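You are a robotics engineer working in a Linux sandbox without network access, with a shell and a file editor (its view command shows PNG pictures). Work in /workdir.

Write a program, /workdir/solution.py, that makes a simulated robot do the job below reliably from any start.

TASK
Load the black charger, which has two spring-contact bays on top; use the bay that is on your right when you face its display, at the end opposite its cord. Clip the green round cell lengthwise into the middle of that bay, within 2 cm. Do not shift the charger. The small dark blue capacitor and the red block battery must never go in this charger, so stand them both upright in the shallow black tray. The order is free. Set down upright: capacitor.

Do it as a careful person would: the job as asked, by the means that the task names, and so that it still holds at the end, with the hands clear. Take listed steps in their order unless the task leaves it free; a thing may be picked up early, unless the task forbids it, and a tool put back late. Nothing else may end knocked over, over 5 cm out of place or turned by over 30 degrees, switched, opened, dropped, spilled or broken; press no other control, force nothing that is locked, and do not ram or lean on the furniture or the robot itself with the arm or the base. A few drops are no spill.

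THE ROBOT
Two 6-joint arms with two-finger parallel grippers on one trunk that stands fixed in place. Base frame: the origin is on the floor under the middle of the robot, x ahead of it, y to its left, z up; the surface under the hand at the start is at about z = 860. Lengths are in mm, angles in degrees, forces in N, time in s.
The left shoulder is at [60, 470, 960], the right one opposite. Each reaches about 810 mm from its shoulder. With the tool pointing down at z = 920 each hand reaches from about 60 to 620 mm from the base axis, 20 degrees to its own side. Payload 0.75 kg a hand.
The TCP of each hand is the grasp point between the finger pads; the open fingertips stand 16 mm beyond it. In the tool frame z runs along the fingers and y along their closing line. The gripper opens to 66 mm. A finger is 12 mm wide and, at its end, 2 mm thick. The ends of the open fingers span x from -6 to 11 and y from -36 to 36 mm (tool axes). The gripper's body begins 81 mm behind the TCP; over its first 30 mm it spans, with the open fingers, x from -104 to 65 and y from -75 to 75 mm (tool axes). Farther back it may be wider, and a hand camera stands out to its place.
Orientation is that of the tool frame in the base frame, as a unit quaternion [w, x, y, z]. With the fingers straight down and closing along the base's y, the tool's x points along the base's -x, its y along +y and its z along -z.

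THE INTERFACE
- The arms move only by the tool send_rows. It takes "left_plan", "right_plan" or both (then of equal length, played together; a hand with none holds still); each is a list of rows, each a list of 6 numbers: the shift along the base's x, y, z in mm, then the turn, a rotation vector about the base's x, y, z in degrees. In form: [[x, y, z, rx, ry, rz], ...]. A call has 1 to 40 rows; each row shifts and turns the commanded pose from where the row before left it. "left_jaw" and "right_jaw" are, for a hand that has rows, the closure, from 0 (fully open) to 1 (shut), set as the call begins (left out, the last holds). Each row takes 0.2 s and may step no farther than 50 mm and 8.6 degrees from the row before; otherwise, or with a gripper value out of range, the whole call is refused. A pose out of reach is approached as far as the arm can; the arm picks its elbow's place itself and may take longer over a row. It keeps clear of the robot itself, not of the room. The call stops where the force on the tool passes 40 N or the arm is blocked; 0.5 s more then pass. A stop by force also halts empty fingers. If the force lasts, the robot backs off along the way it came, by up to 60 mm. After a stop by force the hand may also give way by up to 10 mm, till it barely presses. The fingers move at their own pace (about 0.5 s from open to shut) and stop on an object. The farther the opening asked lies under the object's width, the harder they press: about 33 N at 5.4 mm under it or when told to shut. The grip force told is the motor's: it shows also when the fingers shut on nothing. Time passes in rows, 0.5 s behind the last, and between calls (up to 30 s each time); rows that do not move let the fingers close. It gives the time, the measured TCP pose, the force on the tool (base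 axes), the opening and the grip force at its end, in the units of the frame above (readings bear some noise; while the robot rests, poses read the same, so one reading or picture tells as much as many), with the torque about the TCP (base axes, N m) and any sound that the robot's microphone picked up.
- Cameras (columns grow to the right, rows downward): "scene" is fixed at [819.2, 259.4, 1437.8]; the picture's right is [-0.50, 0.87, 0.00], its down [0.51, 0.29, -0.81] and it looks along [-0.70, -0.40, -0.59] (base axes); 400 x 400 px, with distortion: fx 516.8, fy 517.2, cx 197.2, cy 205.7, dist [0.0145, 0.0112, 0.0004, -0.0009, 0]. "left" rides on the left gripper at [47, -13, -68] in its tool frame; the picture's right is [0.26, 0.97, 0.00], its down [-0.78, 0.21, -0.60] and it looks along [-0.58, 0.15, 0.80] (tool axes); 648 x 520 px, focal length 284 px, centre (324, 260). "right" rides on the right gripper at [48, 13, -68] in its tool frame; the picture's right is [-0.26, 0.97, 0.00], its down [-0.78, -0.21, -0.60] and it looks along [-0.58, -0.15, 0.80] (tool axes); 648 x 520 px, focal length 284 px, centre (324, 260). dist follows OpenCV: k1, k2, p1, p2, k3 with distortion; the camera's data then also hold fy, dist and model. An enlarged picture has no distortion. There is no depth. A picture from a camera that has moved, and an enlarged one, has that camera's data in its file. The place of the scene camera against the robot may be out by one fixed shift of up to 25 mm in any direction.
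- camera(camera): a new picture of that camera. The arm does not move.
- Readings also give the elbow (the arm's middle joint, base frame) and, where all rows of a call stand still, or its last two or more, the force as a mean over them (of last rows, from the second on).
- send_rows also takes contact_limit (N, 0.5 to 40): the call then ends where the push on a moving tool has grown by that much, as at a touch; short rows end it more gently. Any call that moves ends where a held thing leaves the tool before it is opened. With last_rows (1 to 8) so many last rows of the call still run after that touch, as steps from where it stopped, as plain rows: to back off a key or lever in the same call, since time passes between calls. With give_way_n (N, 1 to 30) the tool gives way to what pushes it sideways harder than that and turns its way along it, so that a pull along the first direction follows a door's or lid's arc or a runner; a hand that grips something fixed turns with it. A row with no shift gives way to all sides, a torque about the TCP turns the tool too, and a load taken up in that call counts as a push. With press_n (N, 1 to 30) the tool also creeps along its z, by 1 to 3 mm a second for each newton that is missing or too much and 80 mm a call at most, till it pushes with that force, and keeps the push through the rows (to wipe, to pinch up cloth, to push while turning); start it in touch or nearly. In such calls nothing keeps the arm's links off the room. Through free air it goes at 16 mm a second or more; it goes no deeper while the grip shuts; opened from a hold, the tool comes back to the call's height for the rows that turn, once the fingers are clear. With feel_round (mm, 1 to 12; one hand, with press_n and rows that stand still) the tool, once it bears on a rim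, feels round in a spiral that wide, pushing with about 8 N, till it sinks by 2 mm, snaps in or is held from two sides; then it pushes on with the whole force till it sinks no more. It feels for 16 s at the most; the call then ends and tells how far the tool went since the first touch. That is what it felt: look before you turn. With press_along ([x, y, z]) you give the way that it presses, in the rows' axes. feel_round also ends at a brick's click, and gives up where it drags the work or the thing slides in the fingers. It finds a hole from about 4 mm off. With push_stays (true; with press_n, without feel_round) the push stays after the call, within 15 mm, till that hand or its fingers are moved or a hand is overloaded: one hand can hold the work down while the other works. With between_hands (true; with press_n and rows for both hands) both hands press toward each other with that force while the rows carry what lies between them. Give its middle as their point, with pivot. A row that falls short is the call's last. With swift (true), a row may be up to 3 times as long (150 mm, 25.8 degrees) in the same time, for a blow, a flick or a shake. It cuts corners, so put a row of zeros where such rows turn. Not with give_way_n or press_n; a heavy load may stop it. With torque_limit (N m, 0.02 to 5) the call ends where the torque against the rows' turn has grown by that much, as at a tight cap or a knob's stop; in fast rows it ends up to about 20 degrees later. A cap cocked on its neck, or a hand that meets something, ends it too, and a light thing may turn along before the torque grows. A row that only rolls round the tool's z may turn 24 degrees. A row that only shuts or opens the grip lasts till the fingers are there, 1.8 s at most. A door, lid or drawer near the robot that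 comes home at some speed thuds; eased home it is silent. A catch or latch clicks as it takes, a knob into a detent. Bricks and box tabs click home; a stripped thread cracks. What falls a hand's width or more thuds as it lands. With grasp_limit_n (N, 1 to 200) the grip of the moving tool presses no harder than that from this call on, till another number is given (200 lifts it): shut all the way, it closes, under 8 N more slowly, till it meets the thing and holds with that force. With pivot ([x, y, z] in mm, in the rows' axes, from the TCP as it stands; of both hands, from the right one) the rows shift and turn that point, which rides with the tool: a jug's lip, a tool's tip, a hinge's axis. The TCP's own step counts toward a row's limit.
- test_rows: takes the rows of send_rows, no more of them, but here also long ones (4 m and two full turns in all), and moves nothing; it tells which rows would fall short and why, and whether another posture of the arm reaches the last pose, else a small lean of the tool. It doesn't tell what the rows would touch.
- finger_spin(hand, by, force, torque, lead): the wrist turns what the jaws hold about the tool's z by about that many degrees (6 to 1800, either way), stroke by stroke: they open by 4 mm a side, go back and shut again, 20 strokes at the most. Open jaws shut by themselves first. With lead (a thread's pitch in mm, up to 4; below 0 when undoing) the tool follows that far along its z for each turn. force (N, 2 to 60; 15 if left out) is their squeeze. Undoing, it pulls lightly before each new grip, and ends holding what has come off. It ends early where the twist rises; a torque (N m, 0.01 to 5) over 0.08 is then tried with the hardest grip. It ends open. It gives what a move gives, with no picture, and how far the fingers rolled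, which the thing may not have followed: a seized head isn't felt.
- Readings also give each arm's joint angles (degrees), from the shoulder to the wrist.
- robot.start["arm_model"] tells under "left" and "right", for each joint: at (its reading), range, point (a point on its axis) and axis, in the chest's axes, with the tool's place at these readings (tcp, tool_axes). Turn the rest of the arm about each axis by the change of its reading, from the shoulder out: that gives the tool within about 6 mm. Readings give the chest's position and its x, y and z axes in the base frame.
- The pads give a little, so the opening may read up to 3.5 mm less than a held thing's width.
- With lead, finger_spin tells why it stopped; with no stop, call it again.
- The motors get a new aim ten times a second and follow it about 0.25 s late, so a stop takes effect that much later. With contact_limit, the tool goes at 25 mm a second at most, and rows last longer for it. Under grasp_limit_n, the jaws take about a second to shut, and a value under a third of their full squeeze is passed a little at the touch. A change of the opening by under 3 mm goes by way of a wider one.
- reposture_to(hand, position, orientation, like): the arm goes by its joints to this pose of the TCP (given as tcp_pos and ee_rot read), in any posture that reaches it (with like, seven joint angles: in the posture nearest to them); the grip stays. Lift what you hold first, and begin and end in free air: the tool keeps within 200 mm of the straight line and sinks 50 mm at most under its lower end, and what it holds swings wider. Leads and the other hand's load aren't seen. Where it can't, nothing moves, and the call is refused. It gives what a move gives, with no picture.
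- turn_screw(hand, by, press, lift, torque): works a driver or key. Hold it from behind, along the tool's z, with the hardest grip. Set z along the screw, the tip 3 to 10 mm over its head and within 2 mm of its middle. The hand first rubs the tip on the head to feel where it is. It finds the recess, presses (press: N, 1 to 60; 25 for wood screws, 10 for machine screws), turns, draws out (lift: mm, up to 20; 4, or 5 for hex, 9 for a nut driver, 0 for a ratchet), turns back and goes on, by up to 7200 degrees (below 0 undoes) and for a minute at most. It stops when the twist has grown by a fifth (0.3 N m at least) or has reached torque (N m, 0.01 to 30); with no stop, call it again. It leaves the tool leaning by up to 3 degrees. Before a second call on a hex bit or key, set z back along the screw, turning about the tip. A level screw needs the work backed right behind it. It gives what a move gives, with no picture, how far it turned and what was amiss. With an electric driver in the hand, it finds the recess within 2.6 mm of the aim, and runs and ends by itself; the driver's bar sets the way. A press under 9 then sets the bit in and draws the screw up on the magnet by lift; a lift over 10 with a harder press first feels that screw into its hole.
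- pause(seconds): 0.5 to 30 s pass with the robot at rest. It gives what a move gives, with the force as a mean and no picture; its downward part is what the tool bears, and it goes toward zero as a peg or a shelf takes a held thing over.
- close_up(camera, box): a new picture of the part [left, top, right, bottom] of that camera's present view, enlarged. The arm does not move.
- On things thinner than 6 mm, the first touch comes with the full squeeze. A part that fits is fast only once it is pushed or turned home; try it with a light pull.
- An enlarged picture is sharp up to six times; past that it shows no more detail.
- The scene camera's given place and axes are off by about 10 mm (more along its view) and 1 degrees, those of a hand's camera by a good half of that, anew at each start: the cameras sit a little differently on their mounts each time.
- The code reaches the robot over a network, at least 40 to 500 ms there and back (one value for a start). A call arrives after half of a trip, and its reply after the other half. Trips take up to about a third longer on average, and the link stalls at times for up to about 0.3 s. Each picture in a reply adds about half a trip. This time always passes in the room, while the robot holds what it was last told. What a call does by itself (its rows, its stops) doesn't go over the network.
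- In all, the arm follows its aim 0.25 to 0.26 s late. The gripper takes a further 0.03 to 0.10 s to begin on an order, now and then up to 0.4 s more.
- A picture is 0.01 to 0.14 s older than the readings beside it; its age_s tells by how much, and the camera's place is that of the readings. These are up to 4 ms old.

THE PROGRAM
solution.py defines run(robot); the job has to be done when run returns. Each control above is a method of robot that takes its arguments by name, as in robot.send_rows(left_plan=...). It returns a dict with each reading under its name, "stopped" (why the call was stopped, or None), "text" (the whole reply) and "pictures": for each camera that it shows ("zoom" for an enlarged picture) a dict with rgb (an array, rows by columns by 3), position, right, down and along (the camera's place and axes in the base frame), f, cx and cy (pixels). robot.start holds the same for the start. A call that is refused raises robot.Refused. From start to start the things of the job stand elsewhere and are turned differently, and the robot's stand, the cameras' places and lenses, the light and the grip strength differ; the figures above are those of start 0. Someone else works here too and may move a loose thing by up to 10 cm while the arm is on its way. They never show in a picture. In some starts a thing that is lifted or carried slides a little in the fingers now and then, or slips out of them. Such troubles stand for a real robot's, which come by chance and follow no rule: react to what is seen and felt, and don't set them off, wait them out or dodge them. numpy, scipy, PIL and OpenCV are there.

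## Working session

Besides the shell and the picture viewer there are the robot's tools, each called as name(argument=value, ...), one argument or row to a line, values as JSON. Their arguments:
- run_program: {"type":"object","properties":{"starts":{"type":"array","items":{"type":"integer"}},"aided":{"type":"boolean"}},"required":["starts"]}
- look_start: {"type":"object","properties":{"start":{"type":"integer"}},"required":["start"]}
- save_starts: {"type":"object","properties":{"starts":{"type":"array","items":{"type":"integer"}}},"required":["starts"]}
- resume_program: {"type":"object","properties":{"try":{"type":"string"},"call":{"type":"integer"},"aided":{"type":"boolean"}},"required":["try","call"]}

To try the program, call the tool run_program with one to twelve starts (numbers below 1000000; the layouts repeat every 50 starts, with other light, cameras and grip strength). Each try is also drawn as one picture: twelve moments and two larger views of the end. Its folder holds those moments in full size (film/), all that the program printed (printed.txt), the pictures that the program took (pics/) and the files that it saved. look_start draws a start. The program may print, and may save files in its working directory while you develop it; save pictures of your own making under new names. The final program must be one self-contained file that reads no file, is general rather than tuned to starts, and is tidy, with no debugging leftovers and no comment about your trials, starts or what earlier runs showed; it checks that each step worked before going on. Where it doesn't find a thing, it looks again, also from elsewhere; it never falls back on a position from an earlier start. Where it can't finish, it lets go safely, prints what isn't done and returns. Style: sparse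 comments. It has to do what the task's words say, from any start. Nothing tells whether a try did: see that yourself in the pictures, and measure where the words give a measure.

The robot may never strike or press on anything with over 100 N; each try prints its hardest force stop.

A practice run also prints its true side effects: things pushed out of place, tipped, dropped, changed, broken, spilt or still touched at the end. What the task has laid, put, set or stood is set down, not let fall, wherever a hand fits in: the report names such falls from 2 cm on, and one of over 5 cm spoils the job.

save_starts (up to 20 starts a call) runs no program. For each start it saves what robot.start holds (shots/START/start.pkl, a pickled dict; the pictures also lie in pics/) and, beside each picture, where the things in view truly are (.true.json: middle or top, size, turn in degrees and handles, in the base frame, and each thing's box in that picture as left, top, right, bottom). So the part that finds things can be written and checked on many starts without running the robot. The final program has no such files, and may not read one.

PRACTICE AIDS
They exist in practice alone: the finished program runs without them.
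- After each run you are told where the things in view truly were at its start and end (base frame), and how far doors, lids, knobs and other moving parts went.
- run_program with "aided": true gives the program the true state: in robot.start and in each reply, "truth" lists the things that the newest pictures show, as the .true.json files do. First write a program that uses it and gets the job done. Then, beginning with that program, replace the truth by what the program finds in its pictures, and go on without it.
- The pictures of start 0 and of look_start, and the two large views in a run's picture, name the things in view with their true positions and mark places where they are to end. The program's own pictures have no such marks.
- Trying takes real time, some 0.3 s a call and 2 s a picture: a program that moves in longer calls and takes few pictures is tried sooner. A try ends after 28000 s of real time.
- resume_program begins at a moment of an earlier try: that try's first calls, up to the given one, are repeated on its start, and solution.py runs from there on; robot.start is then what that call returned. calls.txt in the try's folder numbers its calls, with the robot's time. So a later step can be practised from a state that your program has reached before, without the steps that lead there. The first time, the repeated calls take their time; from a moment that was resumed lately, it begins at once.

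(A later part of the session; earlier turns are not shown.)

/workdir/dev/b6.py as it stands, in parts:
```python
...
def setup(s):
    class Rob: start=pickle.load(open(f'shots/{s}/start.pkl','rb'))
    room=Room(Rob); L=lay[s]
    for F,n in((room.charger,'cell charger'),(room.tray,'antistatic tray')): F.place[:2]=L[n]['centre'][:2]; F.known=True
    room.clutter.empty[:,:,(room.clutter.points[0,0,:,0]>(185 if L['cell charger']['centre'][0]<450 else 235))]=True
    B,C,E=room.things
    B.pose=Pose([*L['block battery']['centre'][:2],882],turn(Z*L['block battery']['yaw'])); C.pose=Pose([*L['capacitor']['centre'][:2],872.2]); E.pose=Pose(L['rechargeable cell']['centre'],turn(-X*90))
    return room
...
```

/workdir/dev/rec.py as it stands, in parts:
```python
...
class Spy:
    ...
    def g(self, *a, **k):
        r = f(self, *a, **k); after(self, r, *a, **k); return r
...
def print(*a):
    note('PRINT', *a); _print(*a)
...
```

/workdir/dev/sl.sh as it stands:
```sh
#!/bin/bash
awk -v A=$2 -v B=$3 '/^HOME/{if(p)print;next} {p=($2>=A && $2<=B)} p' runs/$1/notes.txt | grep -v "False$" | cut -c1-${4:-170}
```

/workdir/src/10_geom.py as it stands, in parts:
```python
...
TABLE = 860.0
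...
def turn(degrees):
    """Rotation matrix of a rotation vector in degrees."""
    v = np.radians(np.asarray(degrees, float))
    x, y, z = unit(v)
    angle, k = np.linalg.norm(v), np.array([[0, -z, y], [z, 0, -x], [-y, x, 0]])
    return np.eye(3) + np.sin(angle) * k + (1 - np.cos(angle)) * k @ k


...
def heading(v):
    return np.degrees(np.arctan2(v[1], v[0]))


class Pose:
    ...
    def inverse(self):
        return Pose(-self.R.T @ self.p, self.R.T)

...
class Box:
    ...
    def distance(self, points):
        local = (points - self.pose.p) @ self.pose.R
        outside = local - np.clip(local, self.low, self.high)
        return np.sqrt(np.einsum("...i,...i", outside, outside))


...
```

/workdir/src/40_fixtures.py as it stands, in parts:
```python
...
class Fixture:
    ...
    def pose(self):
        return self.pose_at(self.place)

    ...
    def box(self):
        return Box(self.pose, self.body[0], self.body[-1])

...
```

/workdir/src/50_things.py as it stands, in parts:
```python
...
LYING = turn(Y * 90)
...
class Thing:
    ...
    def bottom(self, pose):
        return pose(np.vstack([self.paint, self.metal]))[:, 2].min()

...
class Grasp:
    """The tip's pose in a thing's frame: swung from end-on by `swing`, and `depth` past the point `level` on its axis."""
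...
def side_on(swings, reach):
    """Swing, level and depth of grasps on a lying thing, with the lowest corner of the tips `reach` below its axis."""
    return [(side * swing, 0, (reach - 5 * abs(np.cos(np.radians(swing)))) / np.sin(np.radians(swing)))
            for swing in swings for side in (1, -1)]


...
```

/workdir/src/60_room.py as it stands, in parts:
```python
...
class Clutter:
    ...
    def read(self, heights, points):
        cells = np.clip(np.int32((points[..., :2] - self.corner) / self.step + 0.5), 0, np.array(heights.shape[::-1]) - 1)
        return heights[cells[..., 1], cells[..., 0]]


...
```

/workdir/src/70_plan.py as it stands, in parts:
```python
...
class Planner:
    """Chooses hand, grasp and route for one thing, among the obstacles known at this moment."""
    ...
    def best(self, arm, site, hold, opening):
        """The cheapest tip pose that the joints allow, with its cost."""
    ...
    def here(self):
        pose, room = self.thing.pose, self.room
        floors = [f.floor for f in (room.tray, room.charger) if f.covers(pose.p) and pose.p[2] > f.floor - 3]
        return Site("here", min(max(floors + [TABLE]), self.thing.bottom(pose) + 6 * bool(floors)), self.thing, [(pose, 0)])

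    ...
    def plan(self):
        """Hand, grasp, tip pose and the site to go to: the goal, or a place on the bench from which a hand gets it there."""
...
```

View /workdir/start0/pics/000_scene.png

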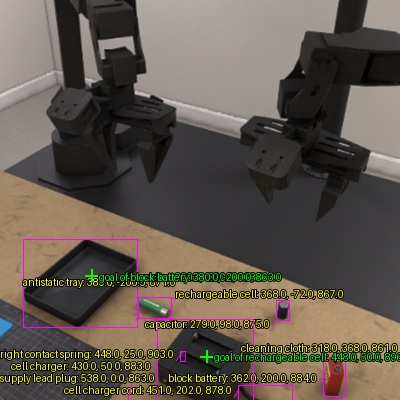

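```bash
cd /workdir && cp -r src dev/src_v6 && cat > dev/b9.py <<'EOF'
# how often is there no plan for a thing that fell near / into a fixture
import sys
argv=sys.argv; sys.argv=argv[:1]
src=open('dev/b6.py').read().split("if __name__")[0]; exec(src)
rng=np.random.default_rng(int(argv[1])); N=int(argv[2]); res={}
for i in range(N):
    s=int(rng.integers(0,40)); room=setup(s); k=int(rng.integers(0,3)); T=room.things[k]
    where=['near tray','in tray','near charger'][int(rng.choice(3,p=[[.45,.45,.1],[.45,.45,.1],[.1,0.0,.9]][k]))]
    B,C,E=room.things
    if k>0: B.pose=Pose(room.tray.pose((32*rng.choice([-1,1]),0,0))*[1,1,0]+Z*885.8)
    if k>1: C.pose=Pose((2*room.tray.pose.p-B.pose.p)*[1,1,0]+Z*876)
    F=room.charger if where=='near charger' else room.tray
    while True:
        R=turn(Z*rng.uniform(0,360))@LYING
        if k==0 and rng.random()<0.2: R=R@turn(Z*90)
        floor=F.floor if where=='in tray' else TABLE
        p=F.pose(np.r_[rng.uniform(-1,1,2)*(F.half+45),0]); pose=Pose((p[0],p[1],floor-T.bottom(Pose(R=R))),R)
        pts=pose(np.vstack([np.linspace(a,b,8) for a in T.body for b in T.body]))
        if where=='in tray': gap=(F.half-4-np.abs(F.pose.inverse()(pts)[:,:2])).min(); ok=gap>0
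        else: gap=F.box.distance(pts).min(); ok=0.3<gap<20
        if ok and all(Box(t.pose,t.low,t.high).distance(pts).min()>1 for t in room.things if t is not T): break
    T.pose=pose; out=[]; t=time.time()
    for leg in range(4):
        P=Planner(room,T)
        try: arm,g,tip,site=P.plan()
        except Trouble as e: out.append('NONE'); break
        end,c=P.best(arm,site,g.pose,g.width+5); out.append(arm.name[0]+':'+site.kind); T.pose=end@g.pose.inverse()
        if site.kind!='bench': break
        T.relays+=1
    bad=out[-1]=='NONE' or out[-1].endswith('bench')
    res.setdefault((T.name,where),[]).append(bad)
    if bad: print(s,T.name,where,'rel',F.pose.inverse()(pose.p).round()[:2],'abs',pose.p.round(),'yaw',round(heading(pose.R[:,2])),'gap %.1f'%gap,out,'%.1fs'%(time.time()-t),flush=True)
for k,v in sorted(res.items()): print(k,sum(v),len(v))
EOF
(timeout 550 python3 dev/b9.py 1 110 > /tmp/a1.txt & timeout 550 python3 dev/b9.py 2 110 > /tmp/a2.txt; wait); cat /tmp/a1.txt /tmp/a2.txt
```

```text
19 capacitor in tray rel [ 54. -27.] abs [ 484. -177.  872.] yaw -58 gap 0.1 ['NONE'] 2.0s
24 cell near charger rel [ 53. -43.] abs [483.  57. 867.] yaw -100 gap 3.6 ['NONE'] 8.2s
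34 cell near charger rel [ 63. -17.] abs [543.  83. 867.] yaw 115 gap 4.1 ['NONE'] 6.7s
10 capacitor in tray rel [55.  4.] abs [ 435. -146.  872.] yaw -62 gap 0.1 ['NONE'] 1.7s
0 battery in tray rel [ -1. -36.] abs [ 379. -236.  877.] yaw -172 gap 2.7 ['NONE'] 3.1s
8 capacitor in tray rel [-44.  29.] abs [ 336. -171.  872.] yaw 12 gap 10.2 ['NONE'] 2.2s
13 battery near charger rel [  3. -69.] abs [433. -19. 869.] yaw 164 gap 1.8 ['NONE'] 3.2s
3 battery near tray rel [-116.   20.] abs [ 314. -230.  873.] yaw 155 gap 17.8 ['NONE'] 2.4s
25 battery near charger rel [-67.  12.] abs [363.  62. 873.] yaw 72 gap 8.5 ['NONE'] 3.0s
14 capacitor in tray rel [ 14. -26.] abs [ 394. -226.  872.] yaw 117 gap 11.0 ['NONE'] 2.5s
32 capacitor in tray rel [41. 35.] abs [ 421. -165.  872.] yaw -123 gap 1.8 ['NONE'] 2.0s
18 capacitor in tray rel [ 30. -38.] abs [ 410. -238.  872.] yaw 17 gap 2.0 ['NONE'] 2.1s
11 battery in tray rel [ 52. -17.] abs [ 432. -267.  877.] yaw -86 gap 7.8 ['NONE'] 2.3s
4 capacitor in tray rel [-27. -25.] abs [ 403. -225.  872.] yaw 163 gap 15.1 ['NONE'] 1.6s
25 capacitor in tray rel [ 46. -32.] abs [ 426. -232.  872.] yaw 179 gap 11.0 ['NONE'] 2.0s
30 capacitor near tray rel [-73. -66.] abs [ 307. -216.  868.] yaw 147 gap 1.2 ['NONE'] 2.5s
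33 capacitor in tray rel [-58. -15.] abs [ 372. -215.  872.] yaw 96 gap 3.5 ['NONE'] 1.3s
33 battery in tray rel [-33.  31.] abs [ 397. -169.  877.] yaw 20 gap 2.3 ['NONE'] 2.2s
33 capacitor near tray rel [95.  8.] abs [ 525. -192.  868.] yaw 86 gap 11.3 ['NONE'] 1.4s
19 capacitor near tray rel [-25. -69.] abs [ 405. -219.  868.] yaw -172 gap 4.6 ['NONE'] 1.9s
15 battery near charger rel [ 43. -90.] abs [523. -90. 873.] yaw 108 gap 14.4 ['NONE'] 2.5s
29 cell near charger rel [74. -8.] abs [554.  -8. 867.] yaw 7 gap 6.2 ['NONE'] 8.9s
39 battery near tray rel [75. 78.] abs [455. -72. 869.] yaw -22 gap 8.8 ['NONE'] 3.3s
3 capacitor in tray rel [53. 22.] abs [ 483. -228.  872.] yaw -98 gap 8.2 ['NONE'] 2.2s
38 battery in tray rel [ 40. -25.] abs [ 470. -275.  872.] yaw -17 gap 2.7 ['NONE'] 2.5s
17 capacitor in tray rel [-53.  23.] abs [ 327. -177.  872.] yaw 50 gap 4.0 ['NONE'] 2.1s
3 battery near charger rel [-77.  46.] abs [403.  46. 873.] yaw 158 gap 11.4 ['NONE'] 2.6s
24 capacitor in tray rel [ 52. -21.] abs [ 432. -171.  872.] yaw 103 gap 9.1 ['NONE'] 2.4s
22 capacitor near tray rel [ 90. -21.] abs [ 470. -271.  868.] yaw 72 gap 4.4 ['NONE'] 2.0s
```

```bash
cd /workdir && ls runs | wc -l; grep -l "DROP" runs/*/notes.txt | wc -l; for f in runs/0{1,2,3}*/notes.txt; do grep -q DROP $f && continue; grep -H "TROUBLE.*\(left the tool\|slipped\)" $f | cut -c1-150; done
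```

```text
106
14
runs/019_start7/notes.txt:PRINT TROUBLE 98 the right hand was stopped: stopped in row 9 (right hand): the held thing left the tool; the commanded pose
runs/023_start5/notes.txt:PRINT TROUBLE 98 the right hand was stopped: stopped in row 2 (right hand): the held thing left the tool; the commanded pose
runs/023_start5/notes.txt:PRINT TROUBLE 160 the left hand was stopped: stopped in row 2 (left hand): the held thing left the tool; the commanded pose 
runs/023_start9/notes.txt:PRINT TROUBLE 90 the right hand was stopped: stopped in row 3 (right hand): the held thing left the tool; the commanded pose
runs/026_start13/notes.txt:PRINT TROUBLE 59 the left hand was stopped: stopped in row 10 (left hand): the held thing left the tool; the commanded pose
runs/030_start10014/notes.txt:PRINT TROUBLE 91 the right hand was stopped: stopped in row 10 (right hand): the held thing left the tool; the commanded
runs/030_start8026/notes.txt:PRINT TROUBLE 69 the left hand was stopped: stopped in row 10 (left hand): the held thing left the tool; the commanded po
runs/031_start5022/notes.txt:PRINT TROUBLE 100 the right hand was stopped: stopped in row 18 (right hand): the held thing left the tool; the commanded
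```

```bash
cd /workdir && for x in "019_start7 98" "023_start5 98" "023_start5 160" "023_start9 90" "026_start13 59" "030_start10014 91" "030_start8026 69"; do set -- $x; echo "== $x"; dev/sl.sh $1 $(($2-5)) $(($2+22)) 190 | grep -v "^settle\|^learn" | head -14; done
```

```text
== 019_start7 98
grip 94 16.9 20.5 [314.8   1.4 883.2] y0 p0 r0
hold 97 share 0.74 39 [1.7 0.5 1.1] z [-10.7   0.1 -56.3] err [ 2.3 -0.2  6.6] w 16.9
route 97 [315.    1.3 923.2] y0 p0 r0 > [ 351.5 -150.1  921.3] y0 p-10 r0 [38.9  9.4 -0. ]
  STOP 98 stopped in row 9 (right hand): the held thing left the tool; the commanded pose is now the measured one
grip 100 8.0 0.1 [346.2 -20.6 929.6] y0 p-2 r1
spot 104 right battery True [344.1  -6.9 870.2] z [ 0.4 -0.9 -0. ] err [ 1.1  2.1 -2.8]
PLAN 104 battery right open 26.5 [344.1  -6.9 864.2] y116 p0 r0 bench cost 20.5
spot 107 right battery True [344.2  -6.  871.3] z [ 0.4 -0.9 -0. ] err [ 1.2  3.  -1.7]
spot 108 right capacitor True [363.9 225.4 873.2] z [ 0. -0.  1.] err [-1.1  3.4 -1.8]
spot 109 right cell True [373.4   2.2 865.1] z [-0.  1.  0.] err [ 2.4  2.2 -1.9]
spot 112 right battery True [344.7  -6.3 871.4] z [ 0.4 -0.9  0. ] err [ 1.7  2.7 -1.6]
grip 115 16.6 20.6 [344.6  -6.5 864.4] y116 p0 r0
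hold 118 share 0.95 54 [ 0.9  0.  -5.8] z [57.3 -0.  -0.1] err [ 1.6  2.5 -3.7] w 16.6
route 118 [344.3  -7.9 895.7] y115 p0 r0 > [304.5   0.8 895.4] y56 p0 r0 [ 0.  0. -0.]
== 023_start5 98
push 94 [-0.   1.2 -4. ] [448.9 -11.8 918. ] [-2.6 -2.4 10.2] w 9.7 true [17. -3. 26.]
push 95 [-0.   2.1 -7. ] [448.2 -10.8 917. ] [ 1.4  0.  13.9] w 10.4 true [17. -2. 26.]
push 96 [ -0.   3. -10.] [447.8 -10.6 916.9] [-4.3 -6.4 13.4] w 10.4 true [16. -2. 26.]
    ~ 97 spring 447 -27 903 yaw None tilt None
push 97 [ -0.    3.9 -13. ] [447.3 -10.6 916.4] [ -6.9 -10.3  15. ] w 10.4 true [16. -2. 26.]
    ~ 98 spring 440 -27 903 yaw None tilt None
    ~ 98 CHARGER 424 0 883 yaw -3.0 tilt 0
  STOP 98 stopped in row 2 (right hand): the held thing left the tool; the commanded pose is now the measured one
    ~ 99 spring 441 -27 903 yaw None tilt None
    ~ 99 CHARGER 424 1 883 yaw -2.0 tilt 0
    ~ 100 spring 443 -23 903 yaw None tilt None
    ~ 100 CHARGER 426 2 883 yaw -1.0 tilt 0
HOME False [449.6 -15.  910.4]
    ~ 103 spring 445 -22 903 yaw None tilt None
== 023_start5 160
    ~ 157 spring 445 -23 903 yaw None tilt None
push 158 [-0.   1.2 -4. ] [447.9 -20.9 917.3] [-0.5  0.9 10.7] w 11.3 true [17. -2. 26.]
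    ~ 159 spring 445 -22 903 yaw None tilt None
push 159 [-0.   2.1 -7. ] [447.7 -19.9 917.2] [ 13.4 -15.3  19.8] w 11.2 true [17. -1. 26.]
    ~ 160 rechargeable cell 445 4 903 yaw -180.0 tilt 151
    ~ 160 spring 445 -23 903 yaw None tilt None
  STOP 160 stopped in row 2 (left hand): the held thing left the tool; the commanded pose is now the measured one
push 165 [ 0.  -1.2 -4. ] [447.    9.4 910.4] [ 5.5 -3.9 10.6] w 7.3 true [17.  1. 20.]
    ~ 167 spring 446 -23 903 yaw None tilt None
HOME True [446.6   8.8 911.2]
spot 172 left cell True [446.1   2.5 902.5] z [-0.  1.  0.] err [ 0.1 -1.5 -0.5]
spot 180 left cell True [448.  -10.1 900.5] z [ 0. -1. -0.] err [  2.  -14.1  -2.5]
END 181 261.7
== 023_start9 90
spot 85 right cell True [500.6  -1.4 906.9] z [ 0.   1.  -0.2] err [ 4.6 -2.4 -1.1]
    ~ 88 rechargeable cell 497 0 904 yaw 1.0 tilt 4
    ~ 88 spring 498 -27 903 yaw None tilt None
    ~ 89 spring 498 -26 903 yaw None tilt None
push 89 [ 0.   1.2 -4. ] [499.  -10.1 908.8] [ 0.3 -1.1  6.7] w 8.4 true [16.  1. 20.]
  STOP 90 stopped in row 3 (right hand): the held thing left the tool; the commanded pose is now the measured one
LAY 91 model [16.3  0.6  4.4] true [16.  1. 20.] [896.0, 910.0]
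grip 92 15.5 0.1 [498.9  -8.9 909.7] y-85 p30 r9
spot 98 right cell True [500.9  -0.9 901.8] z [ 0.  1. -0.] err [ 4.9 -1.9 -1.2]
PRESS 98 right [500.9   2.7 911.1] y-85 p29 r9 stretch 562
spot 103 right cell True [499.4  -3.4 903.1] z [ 0.  1. -0.] err [ 3.4 -4.4  0.1]
push 106 [ 0.   1.2 -4. ] [498.8 -10.3 909.3] [11.   8.  11.2] w 7.5 true [16.  1. 20.]
HOME True [499.9 -12.4 911.1]
== 026_start13 59
grip 55 16.4 24.6 [270.3 257.6 882.4] y76 p0 r0
hold 58 share 0.93 51 [ 0.8 -0.7 12.2] z [  1.7  -0.8 -57.3] err [-1.3 -2.6 -0.9] w 16.4
route 58 [269.2 258.3 942.9] y75 p0 r0 > [299.4  21.3 942.2] y74 p1 r0 [39.7  5.1 -0. ]
  STOP 59 stopped in row 10 (left hand): the held thing left the tool; the commanded pose is now the measured one
grip 61 7.6 0.0 [287.  236.1 938.5] y75 p0 r0
spot 65 left battery True [240.  220.3 869.2] z [-0.2 -1.  -0. ] err [-0.  -0.7  0.2]
PLAN 65 battery right open 35 [239.6 218.5 867. ] y78 p-45 r0 tray cost 15.4
spot 69 right battery True [241.7 223.8 870.1] z [-0.2 -1.   0. ] err [1.7 2.8 1.1]
spot 72 right battery True [241.  223.1 868.1] z [ 0.2  1.  -0. ] err [ 1.   2.1 -0.9]
PLAN 72 battery left open 46 [241.  222.9 862.1] y-102 p-1 r0 bench cost 18.0
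spot 76 left battery True [240.1 220.1 869.1] z [ 0.2  1.  -0. ] err [ 0.1 -0.9  0.1]
spot 79 left battery True [239.9 221.1 868.8] z [0.2 1.  0. ] err [-0.1  0.1 -0.2]
grip 81 25.7 25.1 [240.8 221.  861.7] y-102 p0 r0
== 030_start10014 91
grip 87 25.6 32.8 [324.7   1.2 884.8] y15 p-1 r0
hold 90 share 1.00 [0.8 0.2 3.2] z [  0.5   0.6 -57.3] err [ 0.8 -1.8 -3.8] w 25.6
route 90 [325.5   2.2 923.6] y15 p-1 r0 > [ 349.6 -201.6  923.2] y15 p0 r0 [-0. -0.  0.]
  STOP 91 stopped in row 10 (right hand): the held thing left the tool; the commanded pose is now the measured one
grip 93 8.0 0.0 [332.4 -55.4 928.8] y15 p-1 r1
spot 97 right battery True [314.4  26.3 871.5] z [-0.6  0.8  0. ] err [ 4.4 -2.7 -1.5]
PLAN 97 battery left open 37.5 [314.4  26.2 865.5] y-56 p0 r0 bench cost 16.6
spot 101 left battery True [314.   26.  873.7] z [-0.6  0.8  0. ] err [ 4.  -3.   0.7]
spot 102 left cell True [367.6  60.3 866.5] z [0. 1. 0.] err [ 3.6 -2.7 -0.5]
spot 105 left battery True [313.6  26.  872.4] z [-0.6  0.8  0. ] err [ 3.6 -3.  -0.6]
grip 107 16.5 33.0 [312.2  26.7 865.7] y-56 p0 r0
    ~ 108 block battery 310 29 882 yaw -10.0 tilt 90
hold 110 share 0.92 [-0.9  0.1  0.3] z [57.3 -0.4 -0.7] err [ 2.9 -3.3 -1.3] w 17.6
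route 110 [312.4  26.4 891.9] y-56 p0 r0 > [295.2  -0.1 891.4] y3 p0 r0 [-0.  0.  0.]
== 030_start8026 69
grip 65 16.5 23.4 [333.3 200.3 883.3] y26 p0 r0
hold 68 share 0.98 [-0.1  0.1  1.9] z [  0.4  -0.2 -57.3] err [ 5.  -1.8 -3.3] w 16.5
route 68 [333.  200.1 912.1] y26 p0 r0 > [304.    3.9 911.9] y0 p0 r0 [-0.  0.  0.]
  STOP 69 stopped in row 10 (left hand): the held thing left the tool; the commanded pose is now the measured one
grip 71 8.3 0.0 [315.   85.8 901.3] y10 p0 r0
spot 75 left battery True [334.5 146.5 882.3] z [-0. -0.  1.] err [ 5.5 -4.5 -1.7]
PLAN 75 battery left open 37.5 [334.5 146.5 882.3] y3 p0 r0 bench cost 5.8
spot 78 left battery True [334.3 148.2 882.1] z [-0.  0.  1.] err [ 5.3 -2.8 -1.9]
spot 79 left capacitor True [444.1 176.  871.4] z [-0.  0.  1.] err [ 6.1 -3.  -3.6]
spot 80 left cell True [339.7  47.7 865.3] z [0. 1. 0.] err [ 4.7 -2.3 -1.7]
spot 83 left battery True [334.3 148.9 881.9] z [-0.  0.  1.] err [ 5.3 -2.1 -2.1]
grip 85 16.6 23.1 [335.  148.6 880.5] y3 p0 r0
hold 88 share 1.00 [ 0.6  0.  -0.4] z [  0.5   0.2 -57.3] err [ 5.  -1.3 -3.1] w 16.6
route 88 [334.6 148.7 909.7] y3 p0 r0 > [304.6  -0.  909.6] y0 p0 r0 [-0.  0.  0.]
```

```bash
cd /workdir && cat > dev/b9.py <<'EOF'
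# how often is there no grasp for a thing that fell near / into a fixture
import sys
argv=sys.argv; sys.argv=argv[:1]
src=open('dev/b6.py').read().split("if __name__")[0]; exec(src)
rooms={}
def case(i):
    rng=np.random.default_rng(i)
    s=int(rng.integers(0,40)); room=setup(s); k=int(rng.choice(3,p=[.5,.3,.2])); T=room.things[k]
    where=['near tray','in tray','near charger'][int(rng.choice(3,p=[[.4,.35,.25],[.4,.35,.25],[.1,0.0,.9]][k]))]
    B,C,E=room.things
    if k>0: B.pose=Pose(room.tray.pose((32*rng.choice([-1,1]),0,0))*[1,1,0]+Z*885.8)
    if k>1: C.pose=Pose((2*room.tray.pose.p-B.pose.p)*[1,1,0]+Z*876)
    F=room.charger if where=='near charger' else room.tray
    while True:
        R=turn(Z*rng.uniform(0,360))@LYING
        if k==0 and rng.random()<0.3: R=R@turn(Z*90)
        floor=F.floor if where=='in tray' else TABLE
        p=F.pose(np.r_[rng.uniform(-1,1,2)*(F.half+45),0]); pose=Pose((p[0],p[1],floor-T.bottom(Pose(R=R))),R)
        pts=pose(np.vstack([np.linspace(a,b,8) for a in T.body for b in T.body]))
        if where=='in tray': gap=(F.half-4-np.abs(F.pose.inverse()(pts)[:,:2])).min(); ok=gap>0
        else: gap=F.box.distance(pts).min(); ok=0.3<gap<20 and p[0]<F.pose.p[0]+20
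        if ok and all(Box(t.pose,t.low,t.high).distance(pts).min()>1 for t in room.things if t is not T): break
    T.pose=pose
    return room,T,(T.name,where),'%d %s %s rel %s abs %s yaw %d gap %.1f'%(s,T.name,where,F.pose.inverse()(pose.p).round()[:2],pose.p.round(),heading(pose.R[:,2]),gap)
def can(room,T,grasps):
    P=Planner(room,T); here=P.here()
    return any(np.isfinite(P.best(arm,here,g.pose,g.opening)[1]) for g in grasps for arm in room.arms)
class G:
    def __init__(s,pose,width,spare): s.pose,s.width,s.opening=pose,width,width+spare
def lengthwise(T,spare):
    out=[]; L=T.high[2]-T.low[2]; mid=(T.high[2]+T.low[2])/2
    for spin in ((0,90) if T.name=='battery' else (0,)):
        for sw in ((-40,-20,0,20,40) if T.name=='battery' else (0,)):
            for sgn in (1,-1):
              for depth in (0,3):
                R=turn(Z*(spin+sw))@np.array([[0,0,-1],[-sgn,0,0],[0,sgn,0]])
                out.append(G(Pose(Z*mid+R[:,2]*depth,R),L,spare))
    return out
def offc(T,spare):
    if T.name=='battery': return [Grasp(sw,lv,d,w,spare,sp) for sw,_,d in side_on((70,90,110),3) for lv in (-17,17) for w,sp in ((17.5,0),(26,90))]
    if T.name=='capacitor': return [Grasp(sw,lv,d,15,spare) for sw,_,d in side_on((70,90,110),2) for lv in (-8,8)]
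    return [Grasp(sw,lv,d,14,spare) for sw,_,d in side_on((70,90,110),2) for lv in (-20,20)]
def shallow(T,spare,reach):
    ws={'battery':((17.5,0),(26,90)),'capacitor':((15,0),),'cell':((14,0),)}[T.name]
    return [Grasp(*h,w,spare,sp) for h in side_on(range(50,131,20),reach) for w,sp in ws]
if __name__=='__main__':
  res={}
  for i in range(int(argv[1]),int(argv[2])):
    room,T,key,text=case(i); ok=can(room,T,T.grasps); r=[1,not ok]
    if not ok:
        V=[lengthwise(T,8),offc(T,7),shallow(T,6,1),shallow(T,6,-3) if T.name=='battery' else []]
        v=[can(room,T,g) for g in V]; r+=v+[not any(v)]
        print(i,text,np.int32(v),flush=True)
    else: r+=[0]*5
    res[key]=res.get(key,0)+np.int32(r)
  for k,v in sorted(res.items()): print(k,v)
EOF
(timeout 570 python3 dev/b9.py 0 250 > /tmp/a1.txt & timeout 570 python3 dev/b9.py 250 500 > /tmp/a2.txt; wait); cat /tmp/a1.txt /tmp/a2.txt
```

```text
3 32 battery near charger rel [-67. -20.] abs [363.  30. 873.] yaw 57 gap 3.7 [1 1 1 1]
10 31 battery near charger rel [-63.  35.] abs [367.  85. 873.] yaw 53 gap 2.8 [1 1 1 1]
22 30 battery near tray rel [-95. -26.] abs [ 285. -176.  873.] yaw -73 gap 4.1 [1 1 1 1]
29 37 capacitor in tray rel [ 7. 39.] abs [ 387. -111.  872.] yaw -176 gap 3.3 [1 0 0 0]
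32 35 capacitor near tray rel [-21. -70.] abs [ 359. -320.  868.] yaw -161 gap 3.3 [1 1 1 0]
65 6 capacitor near tray rel [-13.  71.] abs [ 367. -179.  868.] yaw -171 gap 6.0 [1 1 1 0]
72 38 battery near tray rel [-92.  53.] abs [ 338. -197.  873.] yaw 60 gap 5.2 [1 1 0 1]
80 36 battery near tray rel [-80.  65.] abs [ 300. -135.  873.] yaw -170 gap 2.1 [1 1 0 1]
88 20 capacitor in tray rel [-32.  35.] abs [ 348. -115.  872.] yaw 21 gap 1.6 [0 0 0 0]
90 26 capacitor in tray rel [40. 38.] abs [ 420. -162.  872.] yaw -176 gap 5.0 [1 0 0 0]
93 38 capacitor in tray rel [ 20. -37.] abs [ 450. -287.  872.] yaw -4 gap 4.8 [1 0 0 0]
94 1 capacitor in tray rel [-1. 40.] abs [ 429. -160.  872.] yaw -172 gap 2.0 [1 0 0 0]
96 33 capacitor in tray rel [ 8. 37.] abs [ 438. -163.  872.] yaw 176 gap 5.1 [1 0 0 0]
99 38 capacitor in tray rel [52. 34.] abs [ 482. -216.  872.] yaw -153 gap 4.2 [0 0 0 0]
103 22 battery near tray rel [-95. -42.] abs [ 285. -292.  873.] yaw -50 gap 1.0 [1 1 1 1]
109 22 cell near charger rel [-51.  48.] abs [379.  48. 867.] yaw -120 gap 1.1 [1 1 0 0]
116 9 cell near charger rel [-32. -60.] abs [448. -60. 867.] yaw -179 gap 4.6 [1 1 0 0]
122 34 battery near tray rel [-86.  69.] abs [344. -81. 873.] yaw -131 gap 8.7 [1 1 0 1]
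124 35 capacitor near charger rel [-55.  28.] abs [375.  28. 868.] yaw -80 gap 2.7 [1 1 1 0]
129 22 battery near charger rel [13. 78.] abs [443.  78. 873.] yaw -110 gap 2.1 [0 0 0 1]
131 18 capacitor in tray rel [27. 31.] abs [ 407. -169.  872.] yaw 36 gap 3.2 [0 0 0 0]
135 19 battery near charger rel [-38. -80.] abs [442.  20. 869.] yaw 136 gap 7.3 [1 0 0 0]
141 15 cell near tray rel [-69. -67.] abs [ 361. -317.  867.] yaw -20 gap 2.3 [1 1 0 0]
144 12 battery near tray rel [-83. -63.] abs [ 297. -313.  873.] yaw -63 gap 2.9 [1 1 0 1]
145 20 battery near charger rel [-39. -77.] abs [391.  23. 869.] yaw -13 gap 14.4 [1 1 0 0]
147 2 capacitor in tray rel [ 47. -20.] abs [ 427. -220.  872.] yaw 36 gap 4.5 [0 0 0 0]
149 12 battery near tray rel [-10.  70.] abs [ 370. -180.  873.] yaw -2 gap 5.3 [1 0 0 0]
158 16 capacitor in tray rel [38. 40.] abs [ 418. -110.  872.] yaw -15 gap 0.2 [1 0 0 0]
160 2 capacitor near tray rel [-18. -68.] abs [ 362. -268.  868.] yaw 166 gap 1.4 [1 1 1 0]
167 30 capacitor in tray rel [50.  1.] abs [ 430. -149.  872.] yaw 110 gap 9.5 [1 1 1 0]
187 22 battery in tray rel [-56. -23.] abs [ 324. -273.  877.] yaw -82 gap 1.2 [0 0 0 0]
196 10 battery in tray rel [ 54. -14.] abs [ 434. -164.  877.] yaw 96 gap 5.3 [1 0 0 1]
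200 1 capacitor near tray rel [-53.  70.] abs [ 377. -130.  868.] yaw 159 gap 3.2 [1 1 1 0]
202 7 battery near charger rel [-9. 80.] abs [421. 180. 869.] yaw 174 gap 16.7 [1 0 0 0]
205 21 battery near charger rel [-63.  -7.] abs [367.  -7. 873.] yaw 68 gap 3.6 [1 0 0 1]
216 39 capacitor near tray rel [-86. -64.] abs [ 294. -214.  868.] yaw 143 gap 6.2 [1 1 1 0]
217 29 capacitor in tray rel [ 1. -1.] abs [ 431. -251.  872.] yaw 58 gap 32.2 [1 1 1 0]
247 12 capacitor in tray rel [-17. -34.] abs [ 363. -284.  872.] yaw -152 gap 1.5 [1 1 1 0]
249 28 cell near charger rel [-27. -60.] abs [403. -60. 867.] yaw 4 gap 2.7 [1 1 0 0]
('battery', 'in tray') [38  2  1  0  0  1  1]
('battery', 'near charger') [30  7  6  3  2  4  0]
('battery', 'near tray') [43  7  7  6  2  6  0]
('capacitor', 'in tray') [36 13  9  3  3  0  4]
('capacitor', 'near charger') [18  1  1  1  1  0  0]
('capacitor', 'near tray') [36  5  5  5  5  0  0]
('cell', 'near charger') [43  3  3  3  0  0  0]
('cell', 'near tray') [6 1 1 1 0 0 0]
253 23 capacitor near tray rel [-67. -65.] abs [ 313. -315.  868.] yaw -175 gap 1.6 [1 0 0 0]
255 7 battery near charger rel [-27. -63.] abs [403.  37. 873.] yaw 171 gap 4.3 [1 0 0 0]
259 8 capacitor in tray rel [17. 26.] abs [ 397. -174.  872.] yaw 11 gap 13.6 [1 1 1 0]
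266 15 battery near charger rel [ 3. 68.] abs [483.  68. 873.] yaw 29 gap 1.0 [1 0 0 0]
271 39 cell near charger rel [-53.   2.] abs [377. 102. 867.] yaw 89 gap 4.4 [1 0 0 0]
275 8 capacitor near tray rel [-55. -71.] abs [ 325. -271.  868.] yaw 160 gap 2.5 [1 1 1 0]
285 29 battery near charger rel [-67. -73.] abs [413. -73. 869.] yaw 160 gap 18.5 [1 1 0 0]
302 32 capacitor near charger rel [-64.  -7.] abs [366.  43. 868.] yaw 111 gap 9.8 [1 1 1 0]
303 16 battery near charger rel [-68. -12.] abs [362.  88. 873.] yaw 98 gap 14.1 [1 0 0 1]
305 12 capacitor in tray rel [ 44. -31.] abs [ 424. -281.  872.] yaw 53 gap 5.4 [0 0 0 0]
306 32 battery near tray rel [-92.  52.] abs [ 288. -148.  869.] yaw -119 gap 1.9 [1 1 0 0]
307 38 capacitor in tray rel [14. 36.] abs [ 444. -214.  872.] yaw -21 gap 3.6 [0 1 0 0]
313 12 battery near charger rel [-31. -73.] abs [399. -73. 873.] yaw 144 gap 5.6 [1 1 1 1]
322 3 battery near tray rel [-13.  75.] abs [ 417. -175.  873.] yaw 8 gap 7.6 [1 1 1 1]
326 8 capacitor near charger rel [-71.  -5.] abs [359.  45. 868.] yaw 62 gap 13.8 [0 0 0 0]
337 12 battery near charger rel [-58. -64.] abs [372. -64. 869.] yaw -41 gap 10.1 [1 1 0 1]
345 11 battery near charger rel [-63. -15.] abs [367. -15. 873.] yaw -82 gap 9.1 [1 0 0 0]
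354 28 battery near tray rel [-50.  79.] abs [ 330. -171.  869.] yaw 16 gap 5.5 [1 1 1 1]
355 19 capacitor in tray rel [-15.  29.] abs [ 415. -121.  872.] yaw 4 gap 13.0 [1 1 1 0]
356 0 battery in tray rel [  8. -33.] abs [ 388. -233.  872.] yaw 173 gap 2.8 [1 0 0 0]
358 29 capacitor in tray rel [-6. 36.] abs [ 424. -214.  872.] yaw -149 gap 2.5 [0 1 0 0]
365 3 capacitor in tray rel [ 47. -27.] abs [ 477. -277.  872.] yaw 26 gap 3.7 [0 0 0 0]
372 23 capacitor near tray rel [-72.  73.] abs [ 308. -177.  868.] yaw -177 gap 10.0 [1 1 1 0]
374 30 capacitor near tray rel [18. 72.] abs [398. -78. 868.] yaw -15 gap 4.8 [1 1 1 0]
378 26 battery near tray rel [-89. -63.] abs [ 291. -263.  873.] yaw -53 gap 7.5 [1 1 0 1]
384 6 cell near charger rel [ -5. -59.] abs [425. -59. 867.] yaw 7 gap 1.3 [1 1 0 0]
386 13 battery near charger rel [-72.  11.] abs [358.  61. 873.] yaw 163 gap 6.2 [0 1 0 1]
387 14 battery in tray rel [ 17. -33.] abs [ 397. -233.  877.] yaw -178 gap 7.8 [1 0 0 1]
392 36 battery near charger rel [-70.  23.] abs [360.  73. 873.] yaw 69 gap 10.0 [1 1 1 1]
397 36 capacitor in tray rel [-32. -25.] abs [ 348. -225.  872.] yaw 156 gap 14.2 [1 0 0 0]
400 31 capacitor near charger rel [-24.  63.] abs [406. 113. 868.] yaw 153 gap 2.8 [1 1 1 0]
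405 13 battery in tray rel [ 3. 32.] abs [ 383. -168.  872.] yaw -178 gap 5.4 [1 0 0 0]
428 11 capacitor in tray rel [  5. -10.] abs [ 385. -260.  872.] yaw 95 gap 28.1 [1 1 1 0]
438 37 capacitor in tray rel [-48. -36.] abs [ 332. -186.  872.] yaw 120 gap 0.5 [0 1 1 0]
445 7 battery in tray rel [48.  6.] abs [ 428. -144.  872.] yaw -100 gap 6.7 [1 1 1 1]
447 19 capacitor in tray rel [18. 37.] abs [ 448. -113.  872.] yaw -30 gap 1.2 [0 1 0 0]
448 30 battery in tray rel [51. -8.] abs [ 431. -158.  877.] yaw -79 gap 6.1 [1 1 1 1]
449 34 battery near charger rel [-11. -75.] abs [469.  25. 873.] yaw 88 gap 0.6 [0 1 1 1]
451 29 battery near charger rel [ 2. 77.] abs [482.  77. 869.] yaw 172 gap 12.8 [0 0 0 0]
455 29 cell near tray rel [-9. 65.] abs [ 421. -185.  867.] yaw -179 gap 2.6 [1 0 0 0]
461 39 battery near tray rel [-7. 72.] abs [373. -78. 873.] yaw 166 gap 3.3 [1 1 0 1]
464 5 battery near charger rel [18. 78.] abs [448.  78. 873.] yaw -135 gap 5.7 [0 1 1 1]
472 11 battery near charger rel [  2. -68.] abs [432. -68. 873.] yaw 21 gap 2.3 [1 0 0 1]
477 24 capacitor in tray rel [-55.  -4.] abs [ 325. -154.  872.] yaw -49 gap 2.3 [0 1 1 0]
479 28 capacitor near tray rel [ 11. -69.] abs [ 391. -319.  868.] yaw 176 gap 4.6 [1 1 1 0]
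499 31 battery near tray rel [-85. -70.] abs [ 295. -270.  873.] yaw 164 gap 8.6 [1 1 1 1]
('battery', 'in tray') [30  5  5  2  2  3  0]
('battery', 'near charger') [35 13  9  7  4  8  1]
('battery', 'near tray') [51  6  6  6  3  5  0]
('capacitor', 'in tray') [32 11  4  8  5  0  2]
('capacitor', 'near charger') [23  3  2  2  2  0  1]
('capacitor', 'near tray') [27  5  5  4  4  0  0]
('cell', 'near charger') [48  2  2  1  0  0  0]
('cell', 'near tray') [4 1 1 0 0 0 0]
```

```bash
cd /workdir && cat dev/e11.py dev/ed.py; cat dev/rec.py
```

```text
WATCH.update({'right contact spring':'spring'})
def work(self):
    room=self.room; room.calibrate()
    for thing in room.things:
        room.spot(room.busy, thing) or room.spot(None, thing)
    self.finish(room.things[2]); self.done={room.things[2]:self.done[room.things[2]]}
Job.work=work
ATTEMPTS=4
def sub(f,a,b):
    import glob
    f=f if '/' in f else glob.glob('src/%s*'%f)[0]
    s=open(f).read(); assert s.count(a)==1,(f,a,s.count(a)); open(f,'w').write(s.replace(a,b))
def between(f,a,b,new):
    import glob
    f=f if '/' in f else glob.glob('src/%s*'%f)[0]
    s=open(f).read(); i=s.index(a); j=len(s) if b is None else s.index(b,i); open(f,'w').write(s[:i]+new+s[j:])


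# ======== practice recorder
import pickle, time
np.set_printoptions(precision=1, suppress=True, linewidth=170)
WATCH = {'cell charger': 'CHARGER', 'antistatic tray': 'TRAY'}; REC = []; TRUTH = {}; NOTES = []
def note(*a):
    NOTES.append(' '.join(str(x) for x in a))
class Spy:
    def __init__(s, robot):
        s.robot, s.start, s.Refused, s.n, s.t = robot, robot.start, robot.Refused, 0, 0; s.take(robot.start)
    holding = False
    def take(s, r):
        if 'left_grip_force' in r: s.was, s.holding = s.holding, max(r['left_grip_force'], r['right_grip_force']) > 10
        for t in r.get('truth', []) or []:
            if 'centre' in t:
                o = TRUTH.get(t['name']); key = lambda t: (t['centre'], t.get('yaw'), t.get('tilt'))
                if o and key(o) != key(t) and (t['name'] in WATCH or t['name'] not in NAMES.values() and not any(w in t['name'] for w in ('spring', 'bay', 'cord', 'tray')) and np.abs(np.subtract(o['centre'], t['centre'])).max() > 1.5 or t['name'] in NAMES.values() and np.abs(np.subtract(o['centre'], t['centre'])).max() > 2.5 and not s.holding): note('    ~', s.n, WATCH.get(t['name'], t['name']), *np.int32(t['centre']), 'yaw', t.get('yaw'), 'tilt', t.get('tilt'))
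                TRUTH[t['name']] = t
        s.t = r.get('time_s', s.t); s.last = r
    def __getattr__(s, name):
        def f(**k):
            r = getattr(s.robot, name)(**k); s.n += 1; s.take(r)
            if r.get('stopped'): note('  STOP', s.n, r['stopped'])
            if name == 'send_rows':
                s.reply = r
                for line in r['text'].splitlines():
                    if 'sound' in line.lower() or 'click' in line or 'thud' in line: note('  SOUND', s.n, line)
            return r
        return f
_look = Room.look
def look(self, arm=None, box=None, at_load=False):
    v = _look(self, arm, box, at_load); pic = list(self.robot.last['pictures'].values())[0]; v.index = len(REC)
    REC.append(dict(n=self.robot.n, cam=arm.name if arm else 'scene', pic={k: x for k, x in pic.items() if k != 'rgb'}, pose=(v.pose.p, v.pose.R), table=self.table[arm.name if arm else 'scene'],
        tip=(arm.tip.p, arm.tip.R) if arm else None, opening=arm.opening if arm else None, q=arm.q if arm else None, truth=dict(TRUTH), zoom=box is not None, state=self.state.copy()))
    return v
Room.look = look
_learn = Room.learn
def learn(self, fixture, view, fit):
    before = fixture.pose.step_to(fit.pose); ok = _learn(self, fixture, view, fit)
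    note('learn', self.robot.n, view.arm.name, fixture.name, 'share %.2f' % fit.share, fit.count, 'miss', before, 'surprise %.1f' % self.surprise, ok, fixture.place)
    return ok
Room.learn = learn
def finish():
    pickle.dump(REC, open('rec.pkl', 'wb')); open('notes.txt', 'w').write('\n'.join(NOTES) + '\n')
NAMES = {'cell': 'rechargeable cell', 'capacitor': 'capacitor', 'battery': 'block battery', 'charger': 'cell charger', 'tray': 'antistatic tray'}
def tr(name):
    t = TRUTH.get(NAMES[name]); return None if t is None else {k: v for k, v in t.items() if k not in ('name', 'box', 'size', 'handles')}
def tp(name):
    t = TRUTH.get(NAMES[name]); return np.full(3, np.nan) if t is None else np.array(t['centre'])
def ds(p): return '%s y%d p%d r%d' % (p.p, heading(-p.R[:, 0]), np.degrees(np.arcsin(p.R[2, 0])), np.degrees(np.arcsin(p.R[2, 1])))
def wrap(cls, name, after):
    f = getattr(cls, name)
    def g(self, *a, **k):
        r = f(self, *a, **k); after(self, r, *a, **k); return r
    setattr(cls, name, g)
wrap(Room, 'spot', lambda s, r, arm, t, view=None, **k: note('spot', s.robot.n, arm.name if arm else 'scene', t.name, r, *((t.pose.p, 'z', t.pose.R[:, 2], 'err', t.pose.p - tp(t.name)) if r else ())))
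wrap(Planner, 'plan', lambda s, r: note('PLAN', s.room.robot.n, s.thing.name, r[0].name, 'open', r[1].opening, ds(r[2]), r[3].kind, 'cost %.1f' % s.cost))
wrap(Planner, 'route', lambda s, r, *a: note('route', s.room.robot.n, ds(r[0]), '>', ds(r[1]), r[2]))
wrap(Arm, 'settle', lambda s, r, goal, *a, **k: note('settle', s.robot.n, s.tip.step_to(goal), 'F', np.array(s.robot.reply[s.name + '_force'])))
wrap(Arm, 'grip', lambda s, r, *a, **k: note('grip', s.robot.n, s.opening, s.robot.reply[s.name + '_grip_force'], ds(s.tip)))
wrap(Job, 'check_hold', lambda s, r, arm: note('hold', s.room.robot.n, 'share', ' '.join('%.2f' % f[0] for f in s.fits), arm.held.p, 'z', arm.held.R[:, 2] * 57.3, 'err', arm.tip(arm.held.p) - tp(arm.load.name), 'w', arm.opening))

def snapshot(job, name):
    room = job.room; st = room.robot.start; P = lambda p: None if p is None else (p.p, p.R); room.heights()
    start = {k: v for k, v in st.items() if k not in ('pictures', 'text', 'truth')}
    start['pictures'] = {c: dict(p, rgb=np.zeros((6, 6, 3), np.uint8)) for c, p in st['pictures'].items()}
    d = dict(start=start, n=room.robot.n, table=room.table, state=room.state, doubt=room.doubt, empty=np.packbits(room.clutter.empty), things=[P(t.pose) for t in room.things],
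             busy=room.busy and room.arms.index(room.busy), arms=[(P(a.mount), a.play_side, a.load and room.things.index(a.load), P(a.held), a.q, a.opening) for a in room.arms])
    pickle.dump(d, open(name + '.pkl', 'wb')); note('SNAPSHOT', name, room.robot.n)
def restore(robot, text):
    import base64, zlib
    d = pickle.loads(zlib.decompress(base64.b64decode(text))); robot.start = d['start']; robot.n = d['n']; P = lambda p: None if p is None else Pose(*p)
    job = Job(robot); room = job.room; room.table = d['table']; room.state[:] = d['state']; room.doubt = d['doubt']; room.charger.known = room.tray.known = True
    room.clutter.empty[:] = np.unpackbits(d['empty'])[:room.clutter.empty.size].reshape(room.clutter.empty.shape)
    for t, p in zip(room.things, d['things']): t.pose = P(p)
    room.busy = None if d['busy'] is None else room.arms[d['busy']]
    for a, (m, ps, l, h, q, o) in zip(room.arms, d['arms']): a.mount, a.play_side, a.load, a.held, a.q, a.opening = P(m), ps, None if l is None else room.things[l], P(h), q, o
    return job

wrap(Job, 'arrived', lambda s, r, t: note('ARRIVED' if r else 'not yet', s.room.robot.n, t.name, s.fixture_for(t).pose.inverse()(t.pose.p), t.pose.R[:, 2] * 57.3, 'true', tp(t.name) - tp(s.fixture_for(t).name), (tr(t.name) or {}).get('foot_top_z')))
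wrap(Planner, 'plan_press', lambda s, r: note('PRESS', s.room.robot.n, r[0].name, ds(r[1]), 'stretch %d' % r[0].posture(r[1].p, r[1].R)[0]))
wrap(Arm, 'play', lambda s, r, path, push=None, **k: push is not None and note('push', s.robot.n, push, s.tip.p, np.array(s.robot.reply[s.name + '_force']), 'w', s.opening, s.robot.reply[s.name + '_grip_force'], 'true', tp('cell') - tp('charger')))
wrap(Job, 'push_home', lambda s, r, arm, home, inward, rise: note('HOME', r, home.p, 'rise %.1f' % rise))
_lg = Job.let_go
def let_go(s, arm, gap):
    c = s.room.charger
    if c.covers(arm.tip.p): note('LAY', s.room.robot.n, 'model', c.pose.inverse()(s.room.things[2].pose.p), 'true', tp('cell') - tp('charger'), (tr('cell') or {}).get('foot_top_z'))
    _lg(s, arm, gap)
Job.let_go = let_go
_print = print
def print(*a):
    note('PRINT', *a); _print(*a)
def report(t):
    import traceback
    print('TROUBLE', RB[0].n, str(t)[:110]) if isinstance(t, Trouble) else (note(traceback.format_exc()), print('BUG', repr(t)), abort())
RB = []
class Abort(BaseException): pass
def abort(): raise Abort()
_run = run
def run(robot):
    robot = Spy(robot); RB[:] = [robot]
    try: _run(robot)
    except Abort: pass
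    except Exception:
        import traceback; note(traceback.format_exc()); _print('CRASH')
    finally: note('END', robot.n, robot.t); finish()
```

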